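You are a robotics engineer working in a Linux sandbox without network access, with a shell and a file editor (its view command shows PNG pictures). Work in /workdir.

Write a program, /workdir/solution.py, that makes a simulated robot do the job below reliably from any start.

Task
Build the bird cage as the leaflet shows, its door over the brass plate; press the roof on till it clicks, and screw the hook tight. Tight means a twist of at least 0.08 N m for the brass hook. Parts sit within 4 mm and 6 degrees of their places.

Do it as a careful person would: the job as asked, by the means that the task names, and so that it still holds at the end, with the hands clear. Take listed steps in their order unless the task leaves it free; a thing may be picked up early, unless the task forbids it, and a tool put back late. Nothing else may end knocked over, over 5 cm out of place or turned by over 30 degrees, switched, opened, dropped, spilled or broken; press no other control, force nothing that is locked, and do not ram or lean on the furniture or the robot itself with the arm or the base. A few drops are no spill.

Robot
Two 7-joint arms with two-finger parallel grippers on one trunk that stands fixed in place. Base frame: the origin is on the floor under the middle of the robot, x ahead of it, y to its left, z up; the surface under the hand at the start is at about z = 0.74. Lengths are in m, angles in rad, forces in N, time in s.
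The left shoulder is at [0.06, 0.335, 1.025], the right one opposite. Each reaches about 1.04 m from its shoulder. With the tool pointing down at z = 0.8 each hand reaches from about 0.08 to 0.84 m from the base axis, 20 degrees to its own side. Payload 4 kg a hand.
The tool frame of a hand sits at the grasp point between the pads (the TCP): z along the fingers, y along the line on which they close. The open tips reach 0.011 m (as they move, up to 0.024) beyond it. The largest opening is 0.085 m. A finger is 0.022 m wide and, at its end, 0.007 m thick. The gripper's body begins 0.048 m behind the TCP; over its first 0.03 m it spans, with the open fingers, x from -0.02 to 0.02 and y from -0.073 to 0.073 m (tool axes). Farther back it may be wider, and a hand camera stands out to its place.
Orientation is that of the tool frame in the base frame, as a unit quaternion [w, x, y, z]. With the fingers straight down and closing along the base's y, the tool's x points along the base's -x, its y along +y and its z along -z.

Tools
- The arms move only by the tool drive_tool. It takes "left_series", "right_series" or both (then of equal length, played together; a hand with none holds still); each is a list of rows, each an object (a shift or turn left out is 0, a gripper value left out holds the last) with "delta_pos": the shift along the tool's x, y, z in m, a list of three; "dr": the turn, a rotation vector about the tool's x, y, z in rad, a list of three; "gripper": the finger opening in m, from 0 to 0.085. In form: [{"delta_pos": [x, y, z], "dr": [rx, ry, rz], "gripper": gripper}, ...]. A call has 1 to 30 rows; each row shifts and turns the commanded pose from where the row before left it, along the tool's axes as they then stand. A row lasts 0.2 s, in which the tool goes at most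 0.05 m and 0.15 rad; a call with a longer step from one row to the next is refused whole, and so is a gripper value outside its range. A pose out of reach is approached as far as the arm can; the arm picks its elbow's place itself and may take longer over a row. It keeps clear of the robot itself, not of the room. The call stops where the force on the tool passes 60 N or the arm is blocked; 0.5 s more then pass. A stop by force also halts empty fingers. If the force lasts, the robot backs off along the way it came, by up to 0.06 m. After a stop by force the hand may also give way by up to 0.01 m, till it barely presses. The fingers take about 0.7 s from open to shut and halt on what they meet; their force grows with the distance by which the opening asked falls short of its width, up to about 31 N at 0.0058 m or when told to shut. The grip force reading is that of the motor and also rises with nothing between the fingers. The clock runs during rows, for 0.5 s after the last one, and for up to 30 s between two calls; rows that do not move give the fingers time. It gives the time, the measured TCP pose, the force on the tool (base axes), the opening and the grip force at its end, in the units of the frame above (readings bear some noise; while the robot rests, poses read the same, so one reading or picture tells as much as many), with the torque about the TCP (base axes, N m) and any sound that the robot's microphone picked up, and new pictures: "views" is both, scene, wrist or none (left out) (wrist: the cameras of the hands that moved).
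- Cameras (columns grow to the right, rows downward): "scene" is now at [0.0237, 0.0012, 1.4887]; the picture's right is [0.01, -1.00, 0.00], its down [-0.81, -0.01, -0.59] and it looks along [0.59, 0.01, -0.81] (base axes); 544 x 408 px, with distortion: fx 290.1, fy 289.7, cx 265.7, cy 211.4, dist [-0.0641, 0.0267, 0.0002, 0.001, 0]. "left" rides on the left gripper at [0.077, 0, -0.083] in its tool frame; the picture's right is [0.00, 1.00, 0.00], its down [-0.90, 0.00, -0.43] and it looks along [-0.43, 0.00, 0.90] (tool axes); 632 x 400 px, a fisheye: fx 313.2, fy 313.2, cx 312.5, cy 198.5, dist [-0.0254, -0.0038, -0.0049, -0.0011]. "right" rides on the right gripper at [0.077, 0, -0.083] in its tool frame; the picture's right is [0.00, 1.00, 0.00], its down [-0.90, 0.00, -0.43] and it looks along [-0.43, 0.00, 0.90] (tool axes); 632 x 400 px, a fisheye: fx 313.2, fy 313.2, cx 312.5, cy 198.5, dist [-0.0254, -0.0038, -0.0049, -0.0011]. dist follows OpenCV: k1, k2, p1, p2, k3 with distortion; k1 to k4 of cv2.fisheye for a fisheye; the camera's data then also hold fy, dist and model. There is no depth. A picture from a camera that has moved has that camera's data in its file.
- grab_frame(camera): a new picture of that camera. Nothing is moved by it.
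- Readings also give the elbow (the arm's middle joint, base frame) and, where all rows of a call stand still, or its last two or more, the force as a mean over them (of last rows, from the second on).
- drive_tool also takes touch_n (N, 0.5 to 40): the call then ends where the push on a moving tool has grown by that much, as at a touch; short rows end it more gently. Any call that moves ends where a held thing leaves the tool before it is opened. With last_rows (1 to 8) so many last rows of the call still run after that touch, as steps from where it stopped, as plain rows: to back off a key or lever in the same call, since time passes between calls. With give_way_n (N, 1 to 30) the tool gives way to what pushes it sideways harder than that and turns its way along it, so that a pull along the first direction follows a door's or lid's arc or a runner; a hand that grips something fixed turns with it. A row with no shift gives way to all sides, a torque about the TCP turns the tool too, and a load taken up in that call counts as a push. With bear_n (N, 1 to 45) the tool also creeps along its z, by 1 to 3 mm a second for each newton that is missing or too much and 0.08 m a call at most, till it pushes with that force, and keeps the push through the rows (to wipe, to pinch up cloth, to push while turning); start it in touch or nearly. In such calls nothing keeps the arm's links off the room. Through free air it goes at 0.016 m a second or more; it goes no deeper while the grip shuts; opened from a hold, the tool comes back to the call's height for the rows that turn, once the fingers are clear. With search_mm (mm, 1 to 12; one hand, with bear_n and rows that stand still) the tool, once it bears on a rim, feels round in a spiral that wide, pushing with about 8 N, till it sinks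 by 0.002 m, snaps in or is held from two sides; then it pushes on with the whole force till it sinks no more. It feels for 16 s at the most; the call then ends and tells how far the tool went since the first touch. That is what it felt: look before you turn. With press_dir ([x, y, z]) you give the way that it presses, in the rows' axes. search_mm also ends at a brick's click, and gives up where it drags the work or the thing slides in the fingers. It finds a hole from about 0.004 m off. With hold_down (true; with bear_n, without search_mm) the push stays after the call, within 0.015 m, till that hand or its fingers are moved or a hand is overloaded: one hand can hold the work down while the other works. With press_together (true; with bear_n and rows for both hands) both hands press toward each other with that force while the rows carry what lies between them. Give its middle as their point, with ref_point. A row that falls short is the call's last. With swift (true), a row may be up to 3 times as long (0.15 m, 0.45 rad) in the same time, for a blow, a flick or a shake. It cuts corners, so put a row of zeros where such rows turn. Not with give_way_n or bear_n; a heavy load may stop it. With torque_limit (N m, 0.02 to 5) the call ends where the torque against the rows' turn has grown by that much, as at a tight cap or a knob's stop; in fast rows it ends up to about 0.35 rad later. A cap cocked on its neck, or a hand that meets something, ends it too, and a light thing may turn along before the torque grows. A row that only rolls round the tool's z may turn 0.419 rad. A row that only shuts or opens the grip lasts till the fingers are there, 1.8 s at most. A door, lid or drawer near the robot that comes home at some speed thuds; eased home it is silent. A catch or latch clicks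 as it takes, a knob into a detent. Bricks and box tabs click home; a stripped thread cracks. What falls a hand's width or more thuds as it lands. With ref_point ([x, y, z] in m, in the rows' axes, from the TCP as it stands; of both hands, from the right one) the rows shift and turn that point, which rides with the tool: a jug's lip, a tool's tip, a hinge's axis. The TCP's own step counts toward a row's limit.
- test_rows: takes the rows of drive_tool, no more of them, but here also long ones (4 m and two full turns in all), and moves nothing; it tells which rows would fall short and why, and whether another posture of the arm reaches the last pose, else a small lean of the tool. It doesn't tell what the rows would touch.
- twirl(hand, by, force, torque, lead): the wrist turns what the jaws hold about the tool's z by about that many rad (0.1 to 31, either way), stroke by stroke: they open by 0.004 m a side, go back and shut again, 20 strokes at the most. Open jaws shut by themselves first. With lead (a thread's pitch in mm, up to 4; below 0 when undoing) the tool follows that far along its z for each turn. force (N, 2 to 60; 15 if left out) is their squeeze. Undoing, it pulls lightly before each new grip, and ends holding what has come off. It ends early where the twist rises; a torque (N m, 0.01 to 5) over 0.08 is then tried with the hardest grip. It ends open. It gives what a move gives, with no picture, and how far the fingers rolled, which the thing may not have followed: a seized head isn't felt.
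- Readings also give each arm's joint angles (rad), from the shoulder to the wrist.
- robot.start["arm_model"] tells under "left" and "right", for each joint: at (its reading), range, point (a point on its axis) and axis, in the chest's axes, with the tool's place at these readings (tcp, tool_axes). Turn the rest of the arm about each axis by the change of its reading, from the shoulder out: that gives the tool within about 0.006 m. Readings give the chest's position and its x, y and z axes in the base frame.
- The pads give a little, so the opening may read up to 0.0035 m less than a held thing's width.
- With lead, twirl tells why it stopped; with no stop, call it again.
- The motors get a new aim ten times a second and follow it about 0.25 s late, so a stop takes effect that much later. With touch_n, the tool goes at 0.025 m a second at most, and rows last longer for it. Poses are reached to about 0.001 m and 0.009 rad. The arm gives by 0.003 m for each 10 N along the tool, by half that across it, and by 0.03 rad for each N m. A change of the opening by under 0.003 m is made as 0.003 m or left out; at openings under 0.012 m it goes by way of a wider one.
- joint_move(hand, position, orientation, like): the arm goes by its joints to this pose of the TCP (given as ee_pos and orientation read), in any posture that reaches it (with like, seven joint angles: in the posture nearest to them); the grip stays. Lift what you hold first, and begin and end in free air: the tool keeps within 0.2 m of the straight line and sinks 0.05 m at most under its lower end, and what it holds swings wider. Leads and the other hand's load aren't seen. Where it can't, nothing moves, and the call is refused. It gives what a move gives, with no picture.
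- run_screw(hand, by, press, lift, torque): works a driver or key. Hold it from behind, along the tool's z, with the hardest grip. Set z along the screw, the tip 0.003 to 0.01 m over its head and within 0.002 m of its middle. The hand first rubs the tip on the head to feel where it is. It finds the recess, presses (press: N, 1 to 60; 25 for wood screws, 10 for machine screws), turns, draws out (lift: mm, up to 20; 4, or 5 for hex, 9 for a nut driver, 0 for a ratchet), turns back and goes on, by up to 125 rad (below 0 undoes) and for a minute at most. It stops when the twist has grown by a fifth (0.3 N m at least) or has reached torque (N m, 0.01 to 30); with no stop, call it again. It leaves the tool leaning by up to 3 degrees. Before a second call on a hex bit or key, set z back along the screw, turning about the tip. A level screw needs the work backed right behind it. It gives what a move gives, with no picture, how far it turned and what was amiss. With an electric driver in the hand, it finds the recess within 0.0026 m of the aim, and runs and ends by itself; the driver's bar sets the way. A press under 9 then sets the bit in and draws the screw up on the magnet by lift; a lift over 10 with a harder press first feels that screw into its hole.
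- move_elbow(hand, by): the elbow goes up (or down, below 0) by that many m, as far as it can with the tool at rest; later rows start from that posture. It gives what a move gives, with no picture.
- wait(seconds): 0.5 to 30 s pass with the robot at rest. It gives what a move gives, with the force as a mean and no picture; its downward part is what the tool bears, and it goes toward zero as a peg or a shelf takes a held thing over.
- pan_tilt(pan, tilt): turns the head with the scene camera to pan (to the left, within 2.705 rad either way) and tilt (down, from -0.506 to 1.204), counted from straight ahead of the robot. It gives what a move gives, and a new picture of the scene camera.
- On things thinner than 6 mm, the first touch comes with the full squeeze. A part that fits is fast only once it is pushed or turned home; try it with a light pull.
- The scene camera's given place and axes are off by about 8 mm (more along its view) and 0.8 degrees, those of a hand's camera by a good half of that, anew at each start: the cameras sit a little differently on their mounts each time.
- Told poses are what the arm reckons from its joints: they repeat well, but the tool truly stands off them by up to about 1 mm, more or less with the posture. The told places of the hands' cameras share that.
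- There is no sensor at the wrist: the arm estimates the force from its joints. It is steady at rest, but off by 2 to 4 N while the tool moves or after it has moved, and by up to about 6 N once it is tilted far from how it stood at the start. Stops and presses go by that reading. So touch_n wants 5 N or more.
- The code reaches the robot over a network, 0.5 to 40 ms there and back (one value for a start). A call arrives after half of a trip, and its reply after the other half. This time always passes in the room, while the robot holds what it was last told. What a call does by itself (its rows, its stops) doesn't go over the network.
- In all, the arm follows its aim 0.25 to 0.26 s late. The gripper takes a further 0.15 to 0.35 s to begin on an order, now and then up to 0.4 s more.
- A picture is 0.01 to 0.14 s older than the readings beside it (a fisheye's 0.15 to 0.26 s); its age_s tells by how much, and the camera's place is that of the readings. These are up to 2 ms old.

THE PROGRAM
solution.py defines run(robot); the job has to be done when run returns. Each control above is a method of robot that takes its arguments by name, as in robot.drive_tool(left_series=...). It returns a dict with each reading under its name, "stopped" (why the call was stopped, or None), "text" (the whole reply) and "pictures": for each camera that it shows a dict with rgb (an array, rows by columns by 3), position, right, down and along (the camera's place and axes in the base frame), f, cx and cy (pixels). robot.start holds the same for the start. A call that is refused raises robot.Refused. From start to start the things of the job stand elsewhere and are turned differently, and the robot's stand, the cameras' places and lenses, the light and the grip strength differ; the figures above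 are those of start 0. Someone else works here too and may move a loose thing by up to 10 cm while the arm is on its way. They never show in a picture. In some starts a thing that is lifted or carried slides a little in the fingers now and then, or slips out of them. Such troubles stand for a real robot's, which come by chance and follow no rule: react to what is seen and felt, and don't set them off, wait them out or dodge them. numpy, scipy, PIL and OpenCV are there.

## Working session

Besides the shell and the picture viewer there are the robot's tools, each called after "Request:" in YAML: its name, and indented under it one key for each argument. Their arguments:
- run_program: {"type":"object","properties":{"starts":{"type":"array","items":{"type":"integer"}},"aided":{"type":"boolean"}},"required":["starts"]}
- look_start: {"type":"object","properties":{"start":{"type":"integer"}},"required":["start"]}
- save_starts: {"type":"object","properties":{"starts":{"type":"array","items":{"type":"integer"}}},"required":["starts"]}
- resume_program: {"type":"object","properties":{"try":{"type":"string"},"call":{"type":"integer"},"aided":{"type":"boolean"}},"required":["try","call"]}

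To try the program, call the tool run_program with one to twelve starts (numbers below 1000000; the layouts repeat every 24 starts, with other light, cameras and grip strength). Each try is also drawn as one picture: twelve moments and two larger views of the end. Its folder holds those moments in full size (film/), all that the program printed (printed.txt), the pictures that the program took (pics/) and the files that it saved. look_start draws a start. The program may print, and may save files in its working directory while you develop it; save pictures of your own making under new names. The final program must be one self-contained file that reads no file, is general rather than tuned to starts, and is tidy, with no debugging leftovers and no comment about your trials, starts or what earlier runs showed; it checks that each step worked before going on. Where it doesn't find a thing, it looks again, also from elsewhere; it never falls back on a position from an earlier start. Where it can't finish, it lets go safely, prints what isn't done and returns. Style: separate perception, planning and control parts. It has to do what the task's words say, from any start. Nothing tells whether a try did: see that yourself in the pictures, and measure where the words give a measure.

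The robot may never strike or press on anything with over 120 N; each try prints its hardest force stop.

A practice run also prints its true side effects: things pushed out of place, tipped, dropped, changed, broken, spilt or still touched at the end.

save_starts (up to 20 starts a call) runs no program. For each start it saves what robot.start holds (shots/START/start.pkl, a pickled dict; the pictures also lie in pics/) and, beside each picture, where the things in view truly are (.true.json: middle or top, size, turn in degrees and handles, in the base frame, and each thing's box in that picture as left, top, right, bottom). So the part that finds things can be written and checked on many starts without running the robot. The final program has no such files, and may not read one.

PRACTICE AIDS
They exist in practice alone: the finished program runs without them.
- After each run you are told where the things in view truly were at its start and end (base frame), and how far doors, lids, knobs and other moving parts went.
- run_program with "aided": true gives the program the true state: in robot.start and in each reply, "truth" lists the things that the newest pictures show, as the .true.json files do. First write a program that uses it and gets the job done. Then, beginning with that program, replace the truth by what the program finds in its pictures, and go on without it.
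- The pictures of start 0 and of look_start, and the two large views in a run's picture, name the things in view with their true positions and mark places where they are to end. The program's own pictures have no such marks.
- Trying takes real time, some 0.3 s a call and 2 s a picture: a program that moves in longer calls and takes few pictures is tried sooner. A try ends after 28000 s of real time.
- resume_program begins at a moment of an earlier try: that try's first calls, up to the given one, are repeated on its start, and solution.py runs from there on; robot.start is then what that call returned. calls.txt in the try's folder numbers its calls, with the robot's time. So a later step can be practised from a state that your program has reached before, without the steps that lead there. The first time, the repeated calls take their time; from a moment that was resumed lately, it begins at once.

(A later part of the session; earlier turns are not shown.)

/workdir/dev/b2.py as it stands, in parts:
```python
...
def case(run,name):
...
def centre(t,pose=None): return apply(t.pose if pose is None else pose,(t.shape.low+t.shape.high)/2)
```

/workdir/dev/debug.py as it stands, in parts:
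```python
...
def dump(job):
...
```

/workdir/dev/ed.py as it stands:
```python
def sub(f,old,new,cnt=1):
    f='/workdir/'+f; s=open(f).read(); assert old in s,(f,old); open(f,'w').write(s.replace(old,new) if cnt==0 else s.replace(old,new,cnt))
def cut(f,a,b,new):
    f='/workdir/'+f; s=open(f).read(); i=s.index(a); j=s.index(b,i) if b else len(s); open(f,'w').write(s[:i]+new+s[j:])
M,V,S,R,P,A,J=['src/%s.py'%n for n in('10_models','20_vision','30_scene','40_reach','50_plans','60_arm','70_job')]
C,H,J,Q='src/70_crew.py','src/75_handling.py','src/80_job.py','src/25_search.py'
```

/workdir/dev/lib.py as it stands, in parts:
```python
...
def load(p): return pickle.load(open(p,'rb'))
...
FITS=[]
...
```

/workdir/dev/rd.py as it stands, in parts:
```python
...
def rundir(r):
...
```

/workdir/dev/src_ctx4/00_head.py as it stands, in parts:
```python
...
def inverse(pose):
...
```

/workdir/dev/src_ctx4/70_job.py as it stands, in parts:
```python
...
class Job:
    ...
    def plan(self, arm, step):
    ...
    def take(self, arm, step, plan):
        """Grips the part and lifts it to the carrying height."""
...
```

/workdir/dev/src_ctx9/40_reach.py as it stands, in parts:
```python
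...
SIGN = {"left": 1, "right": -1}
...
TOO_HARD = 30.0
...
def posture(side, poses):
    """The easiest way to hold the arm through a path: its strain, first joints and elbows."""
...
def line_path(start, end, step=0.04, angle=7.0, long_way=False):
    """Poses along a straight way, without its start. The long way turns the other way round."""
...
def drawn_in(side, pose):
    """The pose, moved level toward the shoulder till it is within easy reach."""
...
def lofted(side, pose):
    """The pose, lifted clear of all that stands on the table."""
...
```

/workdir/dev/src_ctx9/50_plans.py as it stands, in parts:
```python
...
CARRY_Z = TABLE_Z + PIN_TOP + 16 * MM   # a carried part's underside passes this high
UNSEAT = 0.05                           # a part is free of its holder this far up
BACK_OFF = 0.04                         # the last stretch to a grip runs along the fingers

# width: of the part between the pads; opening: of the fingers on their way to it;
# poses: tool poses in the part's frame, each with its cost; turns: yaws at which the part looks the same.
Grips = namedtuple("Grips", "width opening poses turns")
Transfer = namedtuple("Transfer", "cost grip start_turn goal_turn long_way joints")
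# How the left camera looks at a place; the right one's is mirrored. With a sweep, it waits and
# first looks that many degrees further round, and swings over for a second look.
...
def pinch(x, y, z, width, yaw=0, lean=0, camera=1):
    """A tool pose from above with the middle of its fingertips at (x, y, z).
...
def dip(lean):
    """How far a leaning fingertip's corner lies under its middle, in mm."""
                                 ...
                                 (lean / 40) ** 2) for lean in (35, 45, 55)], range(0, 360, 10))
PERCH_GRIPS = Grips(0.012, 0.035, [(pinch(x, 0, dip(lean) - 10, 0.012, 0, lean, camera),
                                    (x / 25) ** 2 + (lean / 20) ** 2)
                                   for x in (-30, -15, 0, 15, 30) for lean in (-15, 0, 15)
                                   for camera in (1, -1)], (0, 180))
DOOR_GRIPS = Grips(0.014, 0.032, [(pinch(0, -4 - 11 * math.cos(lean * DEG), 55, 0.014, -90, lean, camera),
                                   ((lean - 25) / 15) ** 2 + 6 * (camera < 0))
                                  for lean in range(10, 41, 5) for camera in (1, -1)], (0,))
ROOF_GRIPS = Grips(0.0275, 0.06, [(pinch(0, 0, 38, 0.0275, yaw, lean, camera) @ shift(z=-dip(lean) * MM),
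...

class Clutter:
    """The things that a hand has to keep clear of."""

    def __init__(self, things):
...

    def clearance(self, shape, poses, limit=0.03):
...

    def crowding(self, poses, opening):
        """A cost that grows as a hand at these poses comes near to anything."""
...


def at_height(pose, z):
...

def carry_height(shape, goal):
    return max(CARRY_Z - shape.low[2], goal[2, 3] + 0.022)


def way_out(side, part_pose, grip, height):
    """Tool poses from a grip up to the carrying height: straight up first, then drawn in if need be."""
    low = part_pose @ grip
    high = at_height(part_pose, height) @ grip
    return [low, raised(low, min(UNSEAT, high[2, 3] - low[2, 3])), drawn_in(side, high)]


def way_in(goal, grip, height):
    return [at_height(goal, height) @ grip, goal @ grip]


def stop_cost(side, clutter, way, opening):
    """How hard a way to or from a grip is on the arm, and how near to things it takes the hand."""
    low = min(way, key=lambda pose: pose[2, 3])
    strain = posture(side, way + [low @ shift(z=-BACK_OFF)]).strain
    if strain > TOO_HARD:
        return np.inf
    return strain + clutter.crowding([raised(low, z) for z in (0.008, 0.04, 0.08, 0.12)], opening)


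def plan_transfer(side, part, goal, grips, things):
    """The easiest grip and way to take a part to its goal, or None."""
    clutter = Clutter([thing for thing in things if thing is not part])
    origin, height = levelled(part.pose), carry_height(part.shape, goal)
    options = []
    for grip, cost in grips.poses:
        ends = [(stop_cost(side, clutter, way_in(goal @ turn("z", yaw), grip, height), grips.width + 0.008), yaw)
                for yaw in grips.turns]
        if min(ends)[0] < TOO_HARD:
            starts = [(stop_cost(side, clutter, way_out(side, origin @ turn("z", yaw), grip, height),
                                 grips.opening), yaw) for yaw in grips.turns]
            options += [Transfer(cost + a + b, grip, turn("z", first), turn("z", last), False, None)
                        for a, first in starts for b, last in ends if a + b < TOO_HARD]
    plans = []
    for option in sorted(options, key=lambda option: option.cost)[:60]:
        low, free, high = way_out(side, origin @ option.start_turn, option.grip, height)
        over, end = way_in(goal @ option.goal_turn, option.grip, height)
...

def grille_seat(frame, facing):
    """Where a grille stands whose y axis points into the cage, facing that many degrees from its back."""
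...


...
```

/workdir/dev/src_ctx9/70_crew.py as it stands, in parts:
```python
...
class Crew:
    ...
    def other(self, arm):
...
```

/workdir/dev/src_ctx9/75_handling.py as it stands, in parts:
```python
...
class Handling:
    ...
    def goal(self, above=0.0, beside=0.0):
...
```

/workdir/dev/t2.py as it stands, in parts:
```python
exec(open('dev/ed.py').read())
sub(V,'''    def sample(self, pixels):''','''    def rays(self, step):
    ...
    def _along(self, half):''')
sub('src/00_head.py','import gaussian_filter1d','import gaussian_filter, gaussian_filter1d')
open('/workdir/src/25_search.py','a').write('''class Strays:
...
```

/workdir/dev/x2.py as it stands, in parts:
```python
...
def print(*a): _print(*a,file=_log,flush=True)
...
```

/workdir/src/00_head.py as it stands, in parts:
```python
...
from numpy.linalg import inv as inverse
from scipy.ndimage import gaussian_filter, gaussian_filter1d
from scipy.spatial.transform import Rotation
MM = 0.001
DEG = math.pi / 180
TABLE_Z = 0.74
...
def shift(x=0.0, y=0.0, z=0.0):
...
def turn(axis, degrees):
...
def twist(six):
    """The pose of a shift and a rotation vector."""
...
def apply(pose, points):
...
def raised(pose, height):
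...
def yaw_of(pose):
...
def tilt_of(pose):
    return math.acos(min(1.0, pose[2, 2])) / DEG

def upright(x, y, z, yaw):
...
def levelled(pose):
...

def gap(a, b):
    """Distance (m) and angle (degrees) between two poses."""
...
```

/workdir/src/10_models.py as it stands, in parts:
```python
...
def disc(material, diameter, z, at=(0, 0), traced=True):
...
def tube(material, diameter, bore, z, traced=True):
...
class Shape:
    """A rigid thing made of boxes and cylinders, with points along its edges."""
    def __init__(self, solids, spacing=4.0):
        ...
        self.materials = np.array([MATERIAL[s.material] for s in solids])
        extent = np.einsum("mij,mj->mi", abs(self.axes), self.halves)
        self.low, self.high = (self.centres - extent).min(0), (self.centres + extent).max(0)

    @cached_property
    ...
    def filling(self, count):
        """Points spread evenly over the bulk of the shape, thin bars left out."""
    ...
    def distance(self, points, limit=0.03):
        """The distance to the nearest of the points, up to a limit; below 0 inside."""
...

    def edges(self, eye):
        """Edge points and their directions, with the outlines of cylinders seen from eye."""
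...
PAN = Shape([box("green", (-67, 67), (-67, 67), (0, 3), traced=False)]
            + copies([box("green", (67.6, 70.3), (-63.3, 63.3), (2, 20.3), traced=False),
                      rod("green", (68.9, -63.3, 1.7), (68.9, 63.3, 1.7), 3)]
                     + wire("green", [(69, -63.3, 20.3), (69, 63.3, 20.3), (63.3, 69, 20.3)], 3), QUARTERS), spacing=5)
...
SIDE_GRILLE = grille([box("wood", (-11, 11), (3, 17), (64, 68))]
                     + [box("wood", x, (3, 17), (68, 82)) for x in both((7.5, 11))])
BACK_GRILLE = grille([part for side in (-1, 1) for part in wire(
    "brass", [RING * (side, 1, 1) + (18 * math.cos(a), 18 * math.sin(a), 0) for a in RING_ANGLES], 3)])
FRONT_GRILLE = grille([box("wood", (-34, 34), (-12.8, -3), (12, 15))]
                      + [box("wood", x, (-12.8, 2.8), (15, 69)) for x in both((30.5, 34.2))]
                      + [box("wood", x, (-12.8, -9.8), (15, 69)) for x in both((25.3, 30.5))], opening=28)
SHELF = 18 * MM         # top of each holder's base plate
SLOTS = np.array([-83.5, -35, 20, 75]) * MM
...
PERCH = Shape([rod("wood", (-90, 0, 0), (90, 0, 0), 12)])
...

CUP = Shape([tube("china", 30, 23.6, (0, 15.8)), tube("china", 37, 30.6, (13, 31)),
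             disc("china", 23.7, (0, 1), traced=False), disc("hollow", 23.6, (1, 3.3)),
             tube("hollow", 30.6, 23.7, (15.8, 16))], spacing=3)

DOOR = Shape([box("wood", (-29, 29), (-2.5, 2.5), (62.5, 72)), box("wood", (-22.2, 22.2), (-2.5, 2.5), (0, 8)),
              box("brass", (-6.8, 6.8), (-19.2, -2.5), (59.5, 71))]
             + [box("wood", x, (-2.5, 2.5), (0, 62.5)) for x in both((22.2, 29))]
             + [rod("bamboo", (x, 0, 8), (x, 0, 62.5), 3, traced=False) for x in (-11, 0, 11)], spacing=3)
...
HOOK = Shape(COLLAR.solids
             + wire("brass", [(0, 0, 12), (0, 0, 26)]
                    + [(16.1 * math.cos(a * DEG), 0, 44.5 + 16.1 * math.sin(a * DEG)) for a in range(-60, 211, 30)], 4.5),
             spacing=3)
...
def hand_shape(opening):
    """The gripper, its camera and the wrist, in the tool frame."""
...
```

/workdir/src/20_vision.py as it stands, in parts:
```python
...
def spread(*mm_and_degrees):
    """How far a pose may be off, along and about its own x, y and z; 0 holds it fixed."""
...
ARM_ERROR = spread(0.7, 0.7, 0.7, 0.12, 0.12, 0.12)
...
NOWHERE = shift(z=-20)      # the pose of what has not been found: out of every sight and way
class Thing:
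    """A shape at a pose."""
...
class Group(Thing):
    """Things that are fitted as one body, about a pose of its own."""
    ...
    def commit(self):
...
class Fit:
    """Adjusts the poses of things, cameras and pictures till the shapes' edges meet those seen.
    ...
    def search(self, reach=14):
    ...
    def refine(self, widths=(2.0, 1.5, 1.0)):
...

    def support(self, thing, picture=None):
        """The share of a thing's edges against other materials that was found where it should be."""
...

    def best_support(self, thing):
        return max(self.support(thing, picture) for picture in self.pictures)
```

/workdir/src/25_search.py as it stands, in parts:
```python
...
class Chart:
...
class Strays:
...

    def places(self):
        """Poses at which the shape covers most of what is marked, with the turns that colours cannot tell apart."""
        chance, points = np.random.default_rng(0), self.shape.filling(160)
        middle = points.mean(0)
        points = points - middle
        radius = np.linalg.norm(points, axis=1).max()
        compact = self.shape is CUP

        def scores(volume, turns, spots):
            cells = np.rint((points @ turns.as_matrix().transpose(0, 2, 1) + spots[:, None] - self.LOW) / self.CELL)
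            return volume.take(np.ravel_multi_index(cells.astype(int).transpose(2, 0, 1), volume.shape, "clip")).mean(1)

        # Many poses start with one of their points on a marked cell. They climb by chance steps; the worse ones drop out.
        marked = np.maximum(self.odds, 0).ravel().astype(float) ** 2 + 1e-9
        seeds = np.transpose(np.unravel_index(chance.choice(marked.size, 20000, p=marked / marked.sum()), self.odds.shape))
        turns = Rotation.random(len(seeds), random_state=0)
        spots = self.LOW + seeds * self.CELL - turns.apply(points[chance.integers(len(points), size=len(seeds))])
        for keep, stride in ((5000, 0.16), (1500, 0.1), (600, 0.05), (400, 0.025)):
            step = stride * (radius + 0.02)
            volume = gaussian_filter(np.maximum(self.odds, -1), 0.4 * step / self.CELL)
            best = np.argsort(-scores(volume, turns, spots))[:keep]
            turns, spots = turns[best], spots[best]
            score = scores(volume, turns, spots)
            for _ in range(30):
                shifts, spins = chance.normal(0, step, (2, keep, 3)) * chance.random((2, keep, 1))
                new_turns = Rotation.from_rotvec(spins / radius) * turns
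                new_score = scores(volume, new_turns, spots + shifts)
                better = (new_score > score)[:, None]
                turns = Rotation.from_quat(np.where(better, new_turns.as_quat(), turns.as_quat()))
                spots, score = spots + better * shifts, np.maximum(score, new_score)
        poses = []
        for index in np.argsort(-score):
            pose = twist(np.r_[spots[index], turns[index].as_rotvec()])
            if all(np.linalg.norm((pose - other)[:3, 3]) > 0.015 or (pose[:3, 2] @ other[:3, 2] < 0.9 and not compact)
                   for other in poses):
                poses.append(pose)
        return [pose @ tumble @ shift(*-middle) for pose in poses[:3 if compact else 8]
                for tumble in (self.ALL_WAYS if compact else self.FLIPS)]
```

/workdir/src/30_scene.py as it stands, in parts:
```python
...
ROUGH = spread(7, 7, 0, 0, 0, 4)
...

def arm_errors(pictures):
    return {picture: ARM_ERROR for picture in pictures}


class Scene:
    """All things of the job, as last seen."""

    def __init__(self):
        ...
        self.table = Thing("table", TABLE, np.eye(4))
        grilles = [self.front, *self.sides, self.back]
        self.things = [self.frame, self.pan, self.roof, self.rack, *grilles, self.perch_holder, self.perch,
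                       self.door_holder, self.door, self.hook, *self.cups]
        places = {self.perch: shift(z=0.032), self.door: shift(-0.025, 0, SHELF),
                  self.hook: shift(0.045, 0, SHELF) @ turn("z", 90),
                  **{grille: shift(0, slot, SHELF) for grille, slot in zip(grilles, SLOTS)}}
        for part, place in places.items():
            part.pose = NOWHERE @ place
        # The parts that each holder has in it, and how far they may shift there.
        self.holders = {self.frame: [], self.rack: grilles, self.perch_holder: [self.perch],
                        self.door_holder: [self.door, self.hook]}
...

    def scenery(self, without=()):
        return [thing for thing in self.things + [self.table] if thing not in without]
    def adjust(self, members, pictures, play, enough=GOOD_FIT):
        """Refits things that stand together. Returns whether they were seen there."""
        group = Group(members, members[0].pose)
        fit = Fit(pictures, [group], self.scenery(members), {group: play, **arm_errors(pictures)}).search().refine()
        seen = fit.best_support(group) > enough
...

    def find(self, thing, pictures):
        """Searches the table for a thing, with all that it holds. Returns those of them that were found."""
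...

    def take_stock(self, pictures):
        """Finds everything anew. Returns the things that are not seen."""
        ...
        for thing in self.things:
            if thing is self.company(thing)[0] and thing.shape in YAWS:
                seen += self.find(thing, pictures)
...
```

View /workdir/pics/v.png

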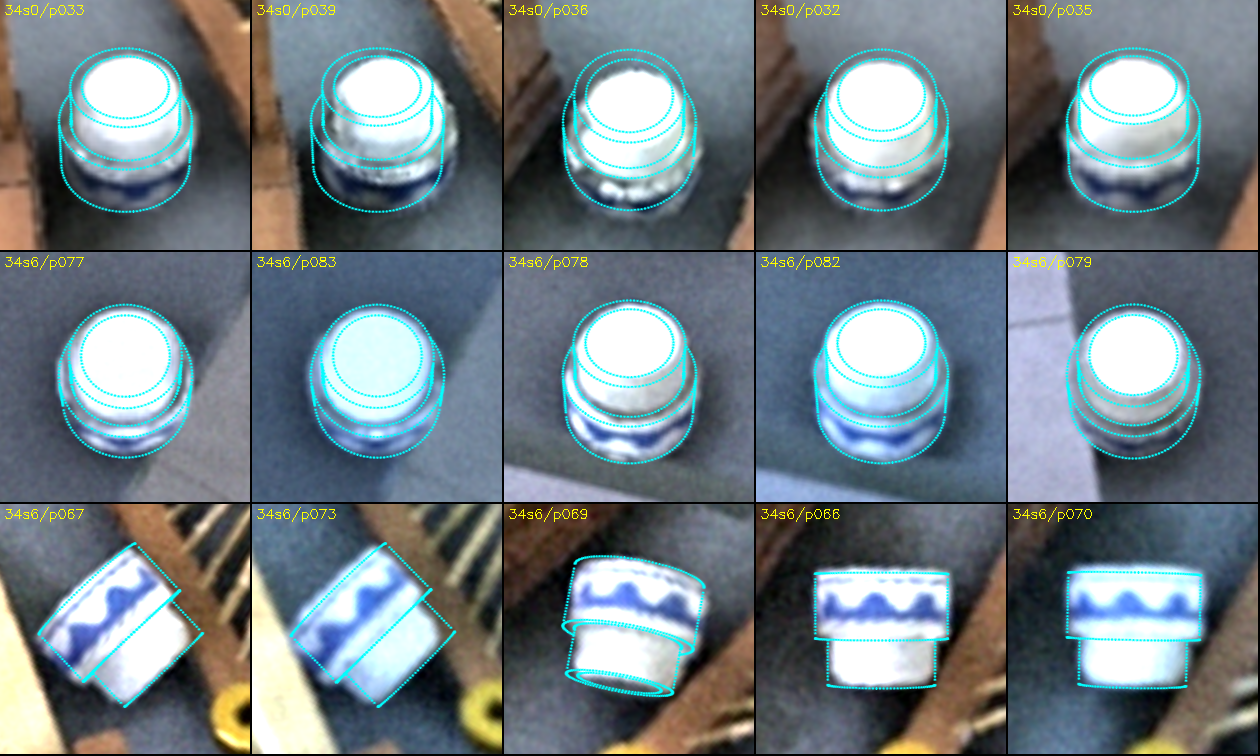

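View /workdir/pics/w.png

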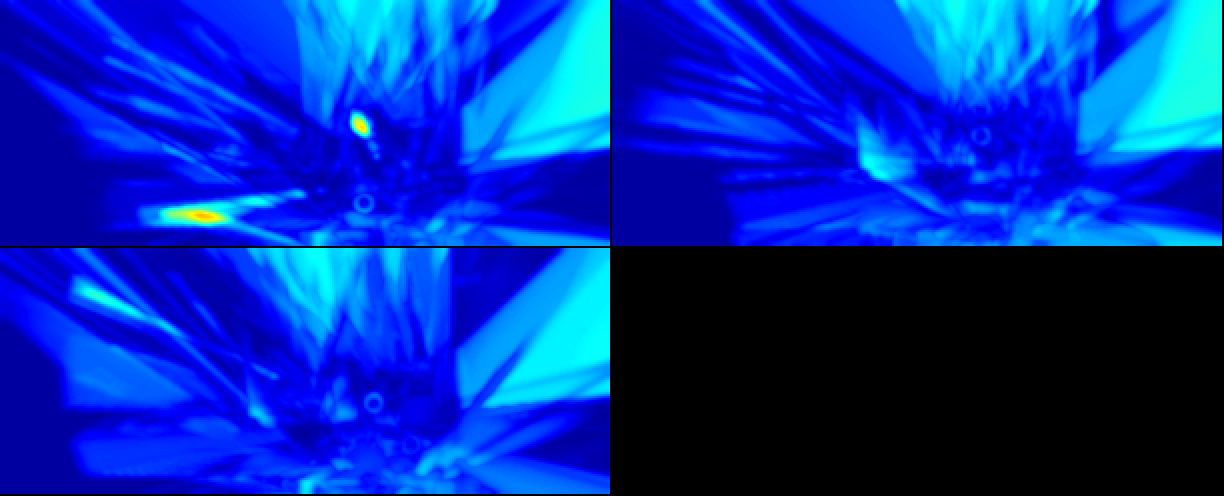

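```bash
cd /workdir; rm -rf dev/src_ctx10; cp -r src dev/src_ctx10; python3 - <<'E'
exec(open('dev/ed.py').read())
HD='src/00_head.py'
sub(HD,"from scipy.ndimage import gaussian_filter, gaussian_filter1d","from scipy.ndimage import gaussian_filter, gaussian_filter1d, maximum_filter")
sub(HD,'''def gap(a, b):''','''def trued(pose):
    """The pose levelled, unless it is far from upright."""
    return levelled(pose) if tilt_of(pose) < 6 else pose


def gap(a, b):''')
sub(HD,"return math.acos(min(1.0, pose[2, 2])) / DEG","return math.acos(np.clip(pose[2, 2], -1, 1)) / DEG")
# models
sub(M,'''        extent = np.einsum("mij,mj->mi", abs(self.axes), self.halves)
        self.low, self.high = (self.centres - extent).min(0), (self.centres + extent).max(0)
''','''        self.low, self.high = self.bounds(np.eye(4))
        self.middle = (self.low + self.high) / 2

    def bounds(self, pose):
        centres, extent = apply(pose, self.centres), np.einsum("mij,mj->mi", abs(pose[:3, :3] @ self.axes), self.halves)
        return (centres - extent).min(0), (centres + extent).max(0)
''')
sub(M,'''    def edges(self, eye):''','''    def room_among(self, pose, things):
        """The distance from the shape at this pose to the nearest thing; below 0 if it reaches into one."""
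        return min(thing.shape.distance(apply(inverse(thing.pose) @ pose, self.cloud)) for thing in things)

    def edges(self, eye):''')
cut(M,'CUP = Shape(','DOOR = Shape(','''CUP = Shape([tube("china", 30, 23.6, (1, 15.8)), tube("china", 37, 30.6, (13, 31)),
             disc("china", 23.7, (1, 2), traced=False), disc("hollow", 23.6, (2, 3.3)),
             tube("hollow", 30.6, 23.7, (15.8, 16))], spacing=3)

''')
# vision
cut(V,"    def support(self, thing, picture=None):","    def best_support",'''    def _hits(self, thing, picture=None):
        hits = [found[trace.sides[0] != trace.sides[1]] for trace, found in zip(self.traces, self.found)
                if trace.thing is thing and picture in (None, trace.picture)]
        return np.concatenate(hits + [np.zeros(5, bool)])

    def support(self, thing, picture=None):
        """The share of a thing's edges against other materials that was found where it should be."""
        return self._hits(thing, picture).mean()

    def surplus(self, thing):
        """How many more of those edge points were found in a picture than chance would give."""
        return (self._hits(thing) - 0.35).sum() / len(self.pictures)

''')
# search
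cut(Q,"    def places(self):\n        \"\"\"Poses at which the shape covers",None,'''    def places(self):
        """Poses at which the shape covers most of what is marked, with the turns that colours cannot tell apart."""
        found, turns = (self._blobs()[:3], self.ALL_WAYS) if self.shape is CUP else (self._covers()[:8], self.FLIPS)
        return [pose @ tumble @ shift(*-self.shape.middle) for pose in found for tumble in turns]

    def _blobs(self):
        volume = gaussian_filter(np.maximum(self.odds, -1), 2)
        peaks = np.argwhere(volume == maximum_filter(volume, 15))
        return [shift(*self.LOW + peak * self.CELL) for peak in peaks[np.argsort(-volume[tuple(peaks.T)])[:10]]]

    def _covers(self):
        chance, points = np.random.default_rng(0), self.shape.filling(160) - self.shape.middle
        radius = np.linalg.norm(points, axis=1).max()

        def scores(volume, turns, spots):
            cells = np.rint((points @ turns.as_matrix().transpose(0, 2, 1) + spots[:, None] - self.LOW) / self.CELL)
            return volume.take(np.ravel_multi_index(cells.astype(int).transpose(2, 0, 1), volume.shape, "clip")).mean(1)

        # Many poses start with one of their points on a marked cell. They climb by chance steps; the worse ones drop out.
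        marked = np.maximum(self.odds, 0).ravel().astype(float) ** 2 + 1e-9
        seeds = np.transpose(np.unravel_index(chance.choice(marked.size, 20000, p=marked / marked.sum()), self.odds.shape))
        turns = Rotation.random(len(seeds), random_state=0)
        spots = self.LOW + seeds * self.CELL - turns.apply(points[chance.integers(len(points), size=len(seeds))])
        for keep, stride in ((5000, 0.16), (1500, 0.1), (600, 0.05), (400, 0.025)):
            step = stride * (radius + 0.02)
            volume = gaussian_filter(np.maximum(self.odds, -1), 0.4 * step / self.CELL)
            best = np.argsort(-scores(volume, turns, spots))[:keep]
            turns, spots = turns[best], spots[best]
            score = scores(volume, turns, spots)
            for _ in range(30):
                shifts, spins = chance.normal(0, step, (2, keep, 3)) * chance.random((2, keep, 1))
                new_turns = Rotation.from_rotvec(spins / radius) * turns
                new_score = scores(volume, new_turns, spots + shifts)
                better = (new_score > score)[:, None]
                turns = Rotation.from_quat(np.where(better, new_turns.as_quat(), turns.as_quat()))
                spots, score = spots + better * shifts, np.maximum(score, new_score)
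        poses = []
        for index in np.argsort(-score):
            pose = twist(np.r_[spots[index], turns[index].as_rotvec()])
            if all(np.linalg.norm((pose - other)[:3, 3]) > 0.012 or pose[:3, 2] @ other[:3, 2] < 0.9 for other in poses):
                poses.append(pose)
        return poses


''')
sub(Q,'''        return [shift(*self.LOW + peak * self.CELL) for peak in peaks[np.argsort(-volume[tuple(peaks.T)])[:10]]]''','''        return [shift(*self.LOW + peak * self.CELL) for peak in peaks[np.argsort(-volume[tuple(peaks.T)])]]''')
# scene
sub(S,'''def arm_errors(pictures):
    return {picture: ARM_ERROR for picture in pictures}
''','''def arm_errors(pictures):
    return {picture: ARM_ERROR for picture in pictures}


def nearest(pictures, pose, count):
    return sorted(pictures, key=lambda picture: np.linalg.norm((picture.view - pose)[:2, 3]))[:count]
''')
cut(S,"        places = {self.perch","        # The parts that each holder",'''        # The holder that each part comes in, and its place there.
        self.homes = {self.perch: (self.perch_holder, shift(z=0.032)),
                      self.door: (self.door_holder, shift(-0.025, 0, SHELF)),
                      self.hook: (self.door_holder, shift(0.045, 0, SHELF) @ turn("z", 90)),
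                      **{grille: (self.rack, shift(0, slot, SHELF)) for grille, slot in zip(grilles, SLOTS)}}
        for part, (_, place) in self.homes.items():
            part.pose = NOWHERE @ place
        self.fallen = set()     # parts that may lie any way up
''')
sub(S,'''    def scenery(self, without=()):''','''    def lose(self, part):
        self.put_in(part, part)
        self.fallen.add(part)

    def scenery(self, without=()):''')
sub(S,"        group = Group(members, members[0].pose)\n","        group = Group(members, levelled(members[0].pose))\n")
cut(S,"    def find(self, thing, pictures):","    def take_stock",'''    def upright_places(self, thing, pictures, count):
        members = self.company(thing)
        yaws = np.add(YAWS[thing.shape], yaw_of(thing.pose))
        places = Chart(pictures, self.scenery(members)).places(Group(members, thing.pose).shape, yaws)
        return list(itertools.islice(places, count))

    def find(self, thing, pictures):
        """Searches the table for a thing, with all that it holds. Returns those of them that were found."""
        members = self.company(thing)
        group, scenery = Group(members, thing.pose), self.scenery(members)
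        best, found = SURE_FIT if len(members) == 1 else GOOD_FIT, None
        for group.pose in [thing.pose] + self.upright_places(thing, pictures, 5):
            near = nearest(pictures, group.pose, 2)
            fit = Fit(near, [group], scenery, {group: ROUGH, **arm_errors(near)}).search().refine()
            if fit.support(group) > best and thing.shape.room_among(group.pose, scenery) > -4 * MM:
                best, found = fit.support(group), (group.pose, near)
        if found is None:
            return []
        group.pose, near = found
        group.commit()
        return members if len(members) == 1 or thing is self.frame else self.settle(thing, near)

    def find_fallen(self, part, pictures):
        """Puts a part that may lie any way up at the pose that suits the pictures best. Returns whether that is sure."""
        shape, scenery = part.shape, self.scenery([part])

        def refit(pose, play, count):
            part.pose = pose
            group = Group([part], pose @ shift(*shape.middle))
            near = nearest(pictures, group.pose, count)
            fit = Fit(near, [group], scenery, {group: play, **arm_errors(near)}).search().refine()
            group.commit()
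            sunk = min(shape.room_among(part.pose, scenery), 0)
            return fit.surplus(group) * math.exp(-(sunk / 0.008) ** 2), part.pose

        part.pose = NOWHERE
        poses = [pose for pose in Strays(shape, pictures, scenery).places() if shape is not PAN or tilt_of(pose) < 90]
        if part in self.homes:
            poses.append(self.homes[part][0].pose @ self.homes[part][1])
        else:
            poses += self.upright_places(part, pictures, 3)
        swing = min(1 + 5 * MM / np.linalg.norm(shape.middle - shape.low) / DEG, 12)
        for play, count in ((spread(4, 4, 4, swing, swing, swing), 4), (spread(2, 2, 2, 3, 3, 3), 8)):
            merits, poses = zip(*sorted((refit(pose, play, count) for pose in poses), key=lambda pair: -pair[0])[:8])
        part.pose = poses[0]
        if shape is PERCH:
            part.pose = part.pose @ turn("x", math.atan2(-part.pose[2, 1], part.pose[2, 2]) / DEG)
        in_rack = inverse(self.rack.pose) @ part.pose
        if part in self.grilles and tilt_of(in_rack) < 6 and (abs(in_rack[:3, 3] - (0, 0, SHELF)) < (0.03, 0.1, 0.005)).all():
            self.put_in(part, self.rack)
        return merits[0] > 5

''')
sub(S,'''        grilles = [self.front, *self.sides, self.back]
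''','''        self.grilles = [self.front, *self.sides, self.back]
''')
sub(S,"self.rack, *grilles, self.perch_holder","self.rack, *self.grilles, self.perch_holder")
sub(S,"in zip(grilles, SLOTS)","in zip(self.grilles, SLOTS)")
sub(S,"self.rack: grilles,","self.rack: list(self.grilles),")
sub(S,"            if thing is self.company(thing)[0] and thing.shape in YAWS:","            if thing is self.company(thing)[0] and thing.shape in YAWS and thing not in self.fallen:")
E
cat > dev/b3.py <<'E'
exec(open('/workdir/dev/b2.py').read())
if __name__=='__main__':
  for run in sys.argv[1].split(','):
    known={}
    for r in load(rundir(run)+'/drops.pkl'):
        s,part,P,r,T=case(run,r['name'])
        for t in s.things:
            if t.name in known: t.pose=known[t.name]
        if not re.search(sys.argv[2],r['name']):
            old=load(f'/workdir/dev/fallen_{run}.pkl')
            if r['name'] in old: known[r['name']]=old[r['name']]
            continue
        t0=time.time(); ok=s.find_fallen(part,P); f=max(FITS[-8:],key=lambda f:f.surplus(f.targets[0])); g=f.targets[0]
        print(run,r['name'][:12],ok,'%.1f %.2f'%(f.surplus(g),f.support(g)),centre(part).round(3).tolist(),'tilt %.0f yaw %.0f'%(tilt_of(part.pose),yaw_of(part.pose)),s.company(part)[0].name[:11],'| truth',T[:1],'%.0fs'%(time.time()-t0),flush=True); FITS.clear()
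        if ok: known[r['name']]=part.pose
    pickle.dump(known,open(f'/workdir/dev/fallen_{run}.pkl','wb'))
E
cd dev; (OMP_NUM_THREADS=1 timeout 1500 python3 b3.py 34s0,34s1,34s3,34s5 '^(?!roof)' > /tmp/a.txt 2>&1 & OMP_NUM_THREADS=1 timeout 1500 python3 b3.py 34s2,34s6,34s7,34s8 '^(?!roof)' > /tmp/b.txt 2>&1 &) ; sleep 60; cat /tmp/a.txt /tmp/b.txt
```

```text
34s0 floor pan True 46.3 0.86 [0.556, 0.194, 0.751] tilt 0 yaw -89 floor pan | truth [((0.556, 0.195, 0.751), 0)] 15s
34s0 first side g True 51.5 0.84 [0.718, 0.204, 0.824] tilt 34 yaw 88 first side  | truth [((0.73, 0.204, 0.816), 35)] 29s
34s2 floor pan True 45.7 0.84 [0.535, 0.192, 0.75] tilt 0 yaw -5 floor pan | truth [((0.534, 0.192, 0.751), 0)] 14s
34s2 back grille True 65.6 0.73 [0.691, 0.247, 0.813] tilt 89 yaw -116 back grille | truth [((0.69, 0.247, 0.813), 90)] 36s
```

```bash
cd /workdir; python3 - <<'E'
exec(open('dev/ed.py').read())
sub(S,"        self.fallen = set()     # parts that may lie any way up\n","        self.fallen = {}        # the parts that may lie any way up, and the poses that they last had\n")
sub(S,"        self.fallen.add(part)\n","        self.fallen[part], part.pose = part.pose, NOWHERE\n")
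sub(S,'''            return fit.surplus(group) * math.exp(-(sunk / 0.008) ** 2), part.pose
''','''            # A grille looks much alike from both sides, but it seldom spins round as it falls.
            spun = part in self.grilles and part.pose[:3, 0] @ self.fallen[part][:3, 0] < 0
            return fit.surplus(group) * math.exp(-(sunk / 0.008) ** 2 - 0.2 * spun), part.pose
''')
s=open('dev/b3.py').read().replace("t0=time.time(); ok=","s.lose(part); t0=time.time(); ok="); open('dev/b3.py','w').write(s)

# planning
sub(P,'''Transfer = namedtuple("Transfer", "cost grip start_turn goal_turn long_way joints")
''','''Transfer = namedtuple("Transfer", "cost grip start_turn goal_turn long_way joints relay", defaults=[None])
# The other hand's share in a transfer: its grip and first joints, and the part's pose as it changes hands.
Relay = namedtuple("Relay", "grip joints meeting")
''')
sub(P,'''BACK_OFF = 0.04                         # the last stretch to a grip runs along the fingers
''','''BACK_OFF = 0.04                         # the last stretch to a grip runs along the fingers
STAND_BY = 0.15                         # a hand that takes a part over first stands this far from it
''')
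sub(P,'''PERCH_GRIPS = Grips(0.012, 0.035, [(pinch(x, 0, dip(lean) - 10, 0.012, 0, lean, camera),
                                    (x / 25) ** 2 + (lean / 20) ** 2)
                                   for x in (-30, -15, 0, 15, 30) for lean in (-15, 0, 15)
                                   for camera in (1, -1)], (0, 180))''','''PERCH_GRIPS = Grips(0.012, 0.035, [(pinch(x, 0, dip(lean) - depth, 0.012, 0, lean, camera),
                                    (x / 25) ** 2 + (lean / 20) ** 2 + 10 - depth)
                                   for x in (-30, -15, 0, 15, 30) for lean, depth in ((-15, 10), (0, 10), (15, 10), (0, 3.5))
                                   for camera in (1, -1)], (0, 180))''')
sub(P,"for lean in range(10, 41, 5) for camera in (1, -1)], (0,))","for lean in range(10, 51, 5) for camera in (1, -1)], (0,))")
sub(P,'''

class Clutter:''','''

def all_round(z, width, opening, depths, tips, turns=(0,)):
    """Grips that close along a part's x at the height z, coming from directions tipped so far from its top.

    The fingertips pass the part's middle by one of the depths.
    """
    return Grips(width, opening, [(shift(z=z * MM) @ turn("x", tip) @ pinch(0, 0, -depth, width, 90, 0, camera),
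                                   max(depths) - depth) for tip in tips for depth in depths for camera in (1, -1)], turns)


# How the other hand takes a part that lies badly. A grille is held by two of its bars.
BAR_GRIPS = all_round(104, 0.053, 0.0555, (2, 3.5), (-90, 90))
RELAY_GRIPS = {SIDE_GRILLE: BAR_GRIPS, BACK_GRILLE: BAR_GRIPS, FRONT_GRILLE: BAR_GRIPS,
               CUP: all_round(20, 0.037, 0.055, (6,), range(90, 181, 15), range(0, 360, 20)),
               DOOR: all_round(36, 0.058, 0.072, (1.3, 4, 7), (-120, -105, -90, -75, 75, 90, 105, 120)),
               HOOK: all_round(6, 0.026, 0.04, (3, 6), (-150, -135, -120, -105, 105, 120, 135, 150))}


class Clutter:''')
cut(P,"def carry_height(shape, goal):","def grille_seat",'''def carry_height(shape, goal):
    return max(CARRY_Z - shape.low[2], goal[2, 3] + 0.022)


def way_out(side, shape, part_pose, grip, height):
    """Tool poses from a grip up to the carrying height: straight up first, then drawn in if need be."""
    low, rise = part_pose @ grip, max(height + shape.low[2] - shape.bounds(part_pose)[0][2], 0.01)
    return [low, raised(low, min(UNSEAT, rise)), drawn_in(side, raised(low, rise))]


def way_in(goal, grip, height):
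    return [at_height(goal, height) @ grip, goal @ grip]


def lay_by(side, over):
    """Where a hand that has taken a part over waits with it, beside its pose over the goal."""
    return shift(y=0.14 * SIGN[side]) @ over


def stop_cost(side, clutter, way, opening):
    """How hard a way to or from a grip is on the arm, and how near to things it takes the hand."""
    low = min(way, key=lambda pose: pose[2, 3])
    strain = posture(side, way + [low @ shift(z=-BACK_OFF)]).strain
    if strain > TOO_HARD:
        return np.inf
    return strain + clutter.crowding([raised(low, z) for z in (0.008, 0.04, 0.08, 0.12)], opening)


class Route:
    """Plans how a part gets to its goal among the other things."""

    def __init__(self, part, goal, grips, things):
        self.shape, self.origin, self.goal, self.grips = part.shape, trued(part.pose), goal, grips
        self.things = [thing for thing in things if thing is not part]
        self.clutter, self.height = Clutter(self.things), carry_height(part.shape, goal)

    def way_out(self, side, grip):
        return way_out(side, self.shape, self.origin, grip, self.height)

    def start_cost(self, side, grips, grip):
        low, free, high = way = self.way_out(side, grip)
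        if hand_shape(grips.width).bounds(low)[0][2] < TABLE_Z + MM:
            return np.inf
        cost = stop_cost(side, self.clutter, way, grips.opening)
        if cost < TOO_HARD:
            hand, approach = hand_shape(grips.opening), [low, low @ shift(z=-BACK_OFF)]
            if min(self.clutter.clearance(hand, approach), hand.room_among(low, self.things)) < 0.5 * MM:
                return np.inf
            rise = [pose @ inverse(grip) for pose in line_path(free, high, 0.03)]
            if np.linalg.norm((high - low)[:2, 3]) > MM and self.clutter.clearance(self.shape, rise) < 6 * MM:
                return np.inf
        return cost

    def ends(self, side):
        """Yields each grip with the turns of the goal at which it can be used, and their costs."""
        for grip, cost in self.grips.poses:
            ways = [(turn("z", yaw), way_in(self.goal @ turn("z", yaw), grip, self.height)) for yaw in self.grips.turns]
            ends = [(cost + stop_cost(side, self.clutter, way, self.grips.width + 0.008), last) for last, way in ways]
            if min(end[0] for end in ends) < TOO_HARD:
                yield grip, [end for end in ends if end[0] < TOO_HARD]

    def direct(self, side):
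        """The easiest way for one hand to take the part to its goal, or None."""
        options, plans = [], []
        for grip, ends in self.ends(side):
            for first in (turn("z", yaw) for yaw in self.grips.turns):
                a = self.start_cost(side, self.grips, first @ grip)
                options += [Transfer(a + b, grip, first, last, False, None) for b, last in ends if a + b < TOO_HARD]
        for option in sorted(options, key=lambda option: option.cost)[:60]:
            low, free, high = self.way_out(side, option.start_turn @ option.grip)
            over, end = way_in(self.goal @ option.goal_turn, option.grip, self.height)
            for long_way in (False, True)[:1 + (gap(high, over)[1] > 60)]:
                way = [lofted(side, low), low, free, high] + line_path(high, over, 0.08, 15, long_way) + [end]
                strain, joints, _ = posture(side, way)
                if strain < TOO_HARD:
                    plans.append(option._replace(cost=option.cost + strain + len(way) / 20, long_way=long_way, joints=joints))
        return min(plans, key=lambda plan: plan.cost, default=None)

    def relayed(self, giver, taker):
        """The easiest way for one hand to pick the part up and pass it to the other one in the air, or None."""
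        if self.shape not in RELAY_GRIPS:
            return None
        holds, plans = RELAY_GRIPS[self.shape], []
        picks = [(cost + self.start_cost(giver, holds, turn("z", yaw) @ grip), turn("z", yaw) @ grip)
                 for grip, cost in holds.poses for yaw in holds.turns]
        takes = sorted((Transfer(cost, grip, turn("z", yaw), last, False, None) for grip, ends in self.ends(taker)
                        for cost, last in sorted(ends, key=lambda end: end[0])[:2] for yaw in self.grips.turns),
                       key=lambda take: take.cost)
        for pick_cost, pick in sorted(picks, key=lambda pick: pick[0])[:6]:
            if pick_cost > TOO_HARD:
                break
            giving = [Thing("hand", hand_shape(holds.opening), pick @ shift(z=-back)) for back in (0, 0.03)]
            fitting = (take for take in takes if self._clear_of(giving, take.start_turn @ take.grip))
            meetings = self._meetings(giver, pick)
            for take, (cost, relay) in itertools.product(itertools.islice(fitting, 8), meetings):
                meet = relay.meeting @ take.start_turn @ take.grip
                over, end = way_in(self.goal @ take.goal_turn, take.grip, self.height)
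                way = [meet @ shift(z=-STAND_BY), meet] + line_path(meet, lay_by(taker, over), 0.08, 15) + [over, end]
                strain, joints, _ = posture(taker, way)
                if strain < TOO_HARD:
                    plans.append(take._replace(cost=take.cost + pick_cost + cost + strain + len(way) / 20,
                                               joints=joints, relay=relay))
        return min(plans, key=lambda plan: plan.cost, default=None)

    def _clear_of(self, hands, grip):
        hand = hand_shape(self.grips.opening)
        return all(hand.room_among(grip @ shift(z=-back), hands) > 1.5 * MM for back in (0, 0.02, 0.05))

    def _meetings(self, side, grip):
        """The easiest ways in which a hand can hold the part out to the other one, with their costs."""
        low, free, high = self.way_out(side, grip)
        meetings = []
        for heading, pitch, roll in itertools.product((-120, -90, -60, -30), (0, 25, 50, 75), range(0, 360, 30)):
            tool = shift(0.45, 0, 1.12) @ turn("z", SIGN[side] * heading) @ turn("y", 90 + pitch) @ turn("z", roll)
            way = [lofted(side, low), low, free, high] + line_path(high, tool, 0.08, 15) + [tool @ shift(z=-0.08)]
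            strain, joints, _ = posture(side, way)
            meetings.append((strain + len(way) / 20 + ((heading + 90) / 40) ** 2, Relay(grip, joints, tool @ inverse(grip))))
        return [meeting for meeting in meetings if meeting[0] < 15]


''')
E
sleep 420; cat /tmp/a.txt /tmp/b.txt
```

```text
34s0 floor pan True 46.3 0.86 [0.556, 0.194, 0.751] tilt 0 yaw -89 floor pan | truth [((0.556, 0.195, 0.751), 0)] 15s
34s0 first side g True 51.5 0.84 [0.718, 0.204, 0.824] tilt 34 yaw 88 first side  | truth [((0.73, 0.204, 0.816), 35)] 29s
34s0 first seed c True 9.6 0.70 [0.71, -0.158, 0.759] tilt 93 yaw -87 first seed  | truth [] 28s
34s0 second seed  True 21.3 0.74 [0.508, -0.182, 0.762] tilt 79 yaw -65 second seed | truth [] 29s
34s0 perch True 41.6 0.85 [0.511, 0.378, 0.77] tilt 1 yaw -86 perch | truth [] 10s
34s0 sliding door True 45.0 0.77 [0.57, -0.456, 0.742] tilt 73 yaw 170 sliding doo | truth [] 16s
34s0 hook True 23.8 0.68 [0.57, -0.339, 0.748] tilt 101 yaw 116 hook | truth [] 10s
34s1 floor pan True 39.6 0.77 [0.527, 0.204, 0.751] tilt 0 yaw 92 floor pan | truth [((0.527, 0.204, 0.751), 0)] 14s
34s1 second side  True 42.9 0.77 [0.778, 0.216, 0.831] tilt 0 yaw -141 grille rack | truth [((0.779, 0.217, 0.832), 0)] 29s
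34s1 first seed c True 18.0 0.76 [0.597, -0.162, 0.757] tilt 1 yaw 0 first seed  | truth [((0.573, -0.213, 0.755), 0)] 29s
34s1 second seed  True 12.7 0.66 [0.654, -0.16, 0.756] tilt 1 yaw -0 second seed | truth [((0.598, -0.161, 0.755), 0)] 32s
34s1 perch True 37.4 0.78 [0.574, 0.388, 0.771] tilt 0 yaw -115 perch | truth [((0.574, 0.388, 0.772), 16)] 12s
34s1 sliding door True 27.3 0.86 [0.548, -0.388, 0.792] tilt 2 yaw -107 sliding doo | truth [((0.547, -0.388, 0.794), 2)] 15s
34s3 floor pan True 39.8 0.76 [0.543, 0.189, 0.751] tilt 0 yaw 13 floor pan | truth [((0.542, 0.189, 0.751), 0)] 15s
34s3 front grille True 49.0 0.73 [0.689, 0.223, 0.83] tilt 1 yaw -83 grille rack | truth [((0.689, 0.223, 0.832), 1)] 32s
34s3 first seed c True 15.3 0.78 [0.569, -0.184, 0.76] tilt 86 yaw 14 first seed  | truth [((0.569, -0.185, 0.759), 90)] 33s
34s3 second seed  True 29.4 0.83 [0.469, -0.138, 0.756] tilt 0 yaw 3 second seed | truth [((0.47, -0.138, 0.755), 0)] 31s
34s3 perch True 28.0 0.65 [0.505, 0.381, 0.769] tilt 0 yaw -74 perch | truth [((0.505, 0.38, 0.772), 105)] 11s
34s3 sliding door True 25.1 0.78 [0.488, -0.336, 0.793] tilt 2 yaw -97 sliding doo | truth [((0.488, -0.336, 0.794), 2)] 14s
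34s5 floor pan True 40.3 0.78 [0.518, 0.19, 0.751] tilt 0 yaw 6 floor pan | truth [((0.517, 0.191, 0.751), 0)] 15s
34s5 second side  True 45.4 0.76 [0.803, 0.288, 0.832] tilt 3 yaw 44 grille rack | truth [((0.812, 0.278, 0.832), 4)] 30s
34s5 first seed c True 5.9 0.54 [0.868, -0.224, 0.768] tilt 84 yaw 49 first seed  | truth [((0.53, -0.178, 0.755), 0)] 37s
34s5 second seed  True 27.0 0.87 [0.537, -0.176, 0.754] tilt 0 yaw 3 second seed | truth [((0.535, -0.175, 0.755), 0)] 29s
34s5 perch True 49.4 0.89 [0.638, 0.363, 0.744] tilt 0 yaw 82 perch | truth [((0.636, 0.362, 0.746), 165)] 12s
34s2 floor pan True 45.7 0.84 [0.535, 0.192, 0.75] tilt 0 yaw -5 floor pan | truth [((0.534, 0.192, 0.751), 0)] 14s
34s2 back grille True 65.6 0.73 [0.691, 0.247, 0.813] tilt 89 yaw -116 back grille | truth [((0.69, 0.247, 0.813), 90)] 36s
34s2 first seed c True 33.8 0.93 [0.464, -0.153, 0.756] tilt 0 yaw -2 first seed  | truth [((0.464, -0.151, 0.755), 0)] 25s
34s2 second seed  True 25.8 0.96 [0.619, -0.146, 0.77] tilt 74 yaw -69 second seed | truth [((0.464, -0.151, 0.755), 0)] 41s
34s2 perch True 43.4 0.82 [0.559, 0.388, 0.763] tilt 12 yaw -43 perch | truth [((0.559, 0.388, 0.764), 84)] 12s
34s2 sliding door True 26.0 0.76 [0.503, -0.383, 0.793] tilt 3 yaw -84 sliding doo | truth [((0.503, -0.384, 0.794), 2)] 14s
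34s6 floor pan True 40.6 0.80 [0.551, 0.192, 0.751] tilt 0 yaw -89 floor pan | truth [((0.55, 0.192, 0.751), 0)] 14s
34s6 back grille True 80.5 0.85 [0.831, 0.162, 0.831] tilt 0 yaw -139 grille rack | truth [((0.83, 0.162, 0.832), 0)] 36s
34s6 first seed c True 15.9 0.66 [0.65, -0.169, 0.77] tilt 64 yaw 48 first seed  | truth [((0.654, -0.169, 0.758), 68)] 44s
34s6 second seed  True 9.4 0.65 [0.428, -0.112, 0.758] tilt 172 yaw 97 second seed | truth [((0.429, -0.112, 0.755), 180)] 37s
34s6 perch True 31.1 0.71 [0.539, 0.372, 0.771] tilt 0 yaw 72 perch | truth [((0.538, 0.371, 0.772), 65)] 11s
34s6 sliding door True 35.2 0.68 [0.683, -0.503, 0.744] tilt 74 yaw 109 sliding doo | truth [((0.682, -0.504, 0.744), 74)] 15s
34s6 hook True 19.1 0.78 [0.542, -0.455, 0.79] tilt 1 yaw -1 hook | truth [((0.541, -0.455, 0.79), 0)] 8s
34s7 floor pan True 42.2 0.81 [0.538, 0.188, 0.752] tilt 0 yaw 87 floor pan | truth [((0.537, 0.188, 0.751), 0)] 14s
34s7 front grille True 81.0 0.76 [0.645, 0.388, 0.758] tilt 85 yaw -135 front grill | truth [((0.644, 0.387, 0.758), 85)] 29s
34s7 first seed c True 9.2 0.53 [0.618, -0.271, 0.764] tilt 154 yaw 147 first seed  | truth [((0.617, -0.272, 0.763), 151)] 44s
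34s7 sliding door True 29.5 0.81 [0.461, -0.256, 0.794] tilt 2 yaw -95 sliding doo | truth [((0.461, -0.257, 0.794), 2)] 15s
34s8 floor pan True 46.7 0.86 [0.527, 0.186, 0.751] tilt 0 yaw 4 floor pan | truth [((0.526, 0.186, 0.751), 0)] 15s
34s8 first side g True 39.0 0.80 [0.725, 0.249, 0.831] tilt 0 yaw -98 grille rack | truth [((0.724, 0.25, 0.832), 0)] 26s
34s8 first seed c True 21.2 0.82 [0.558, -0.171, 0.759] tilt 0 yaw 2 first seed  | truth [((0.56, -0.169, 0.755), 0)] 27s
34s8 second seed  True 26.3 0.76 [0.475, -0.248, 0.759] tilt 1 yaw 2 second seed | truth [((0.478, -0.247, 0.755), 0)] 31s
34s8 perch True 48.6 0.87 [0.541, 0.364, 0.766] tilt 7 yaw -47 perch | truth [((0.54, 0.364, 0.768), 18)] 11s
```

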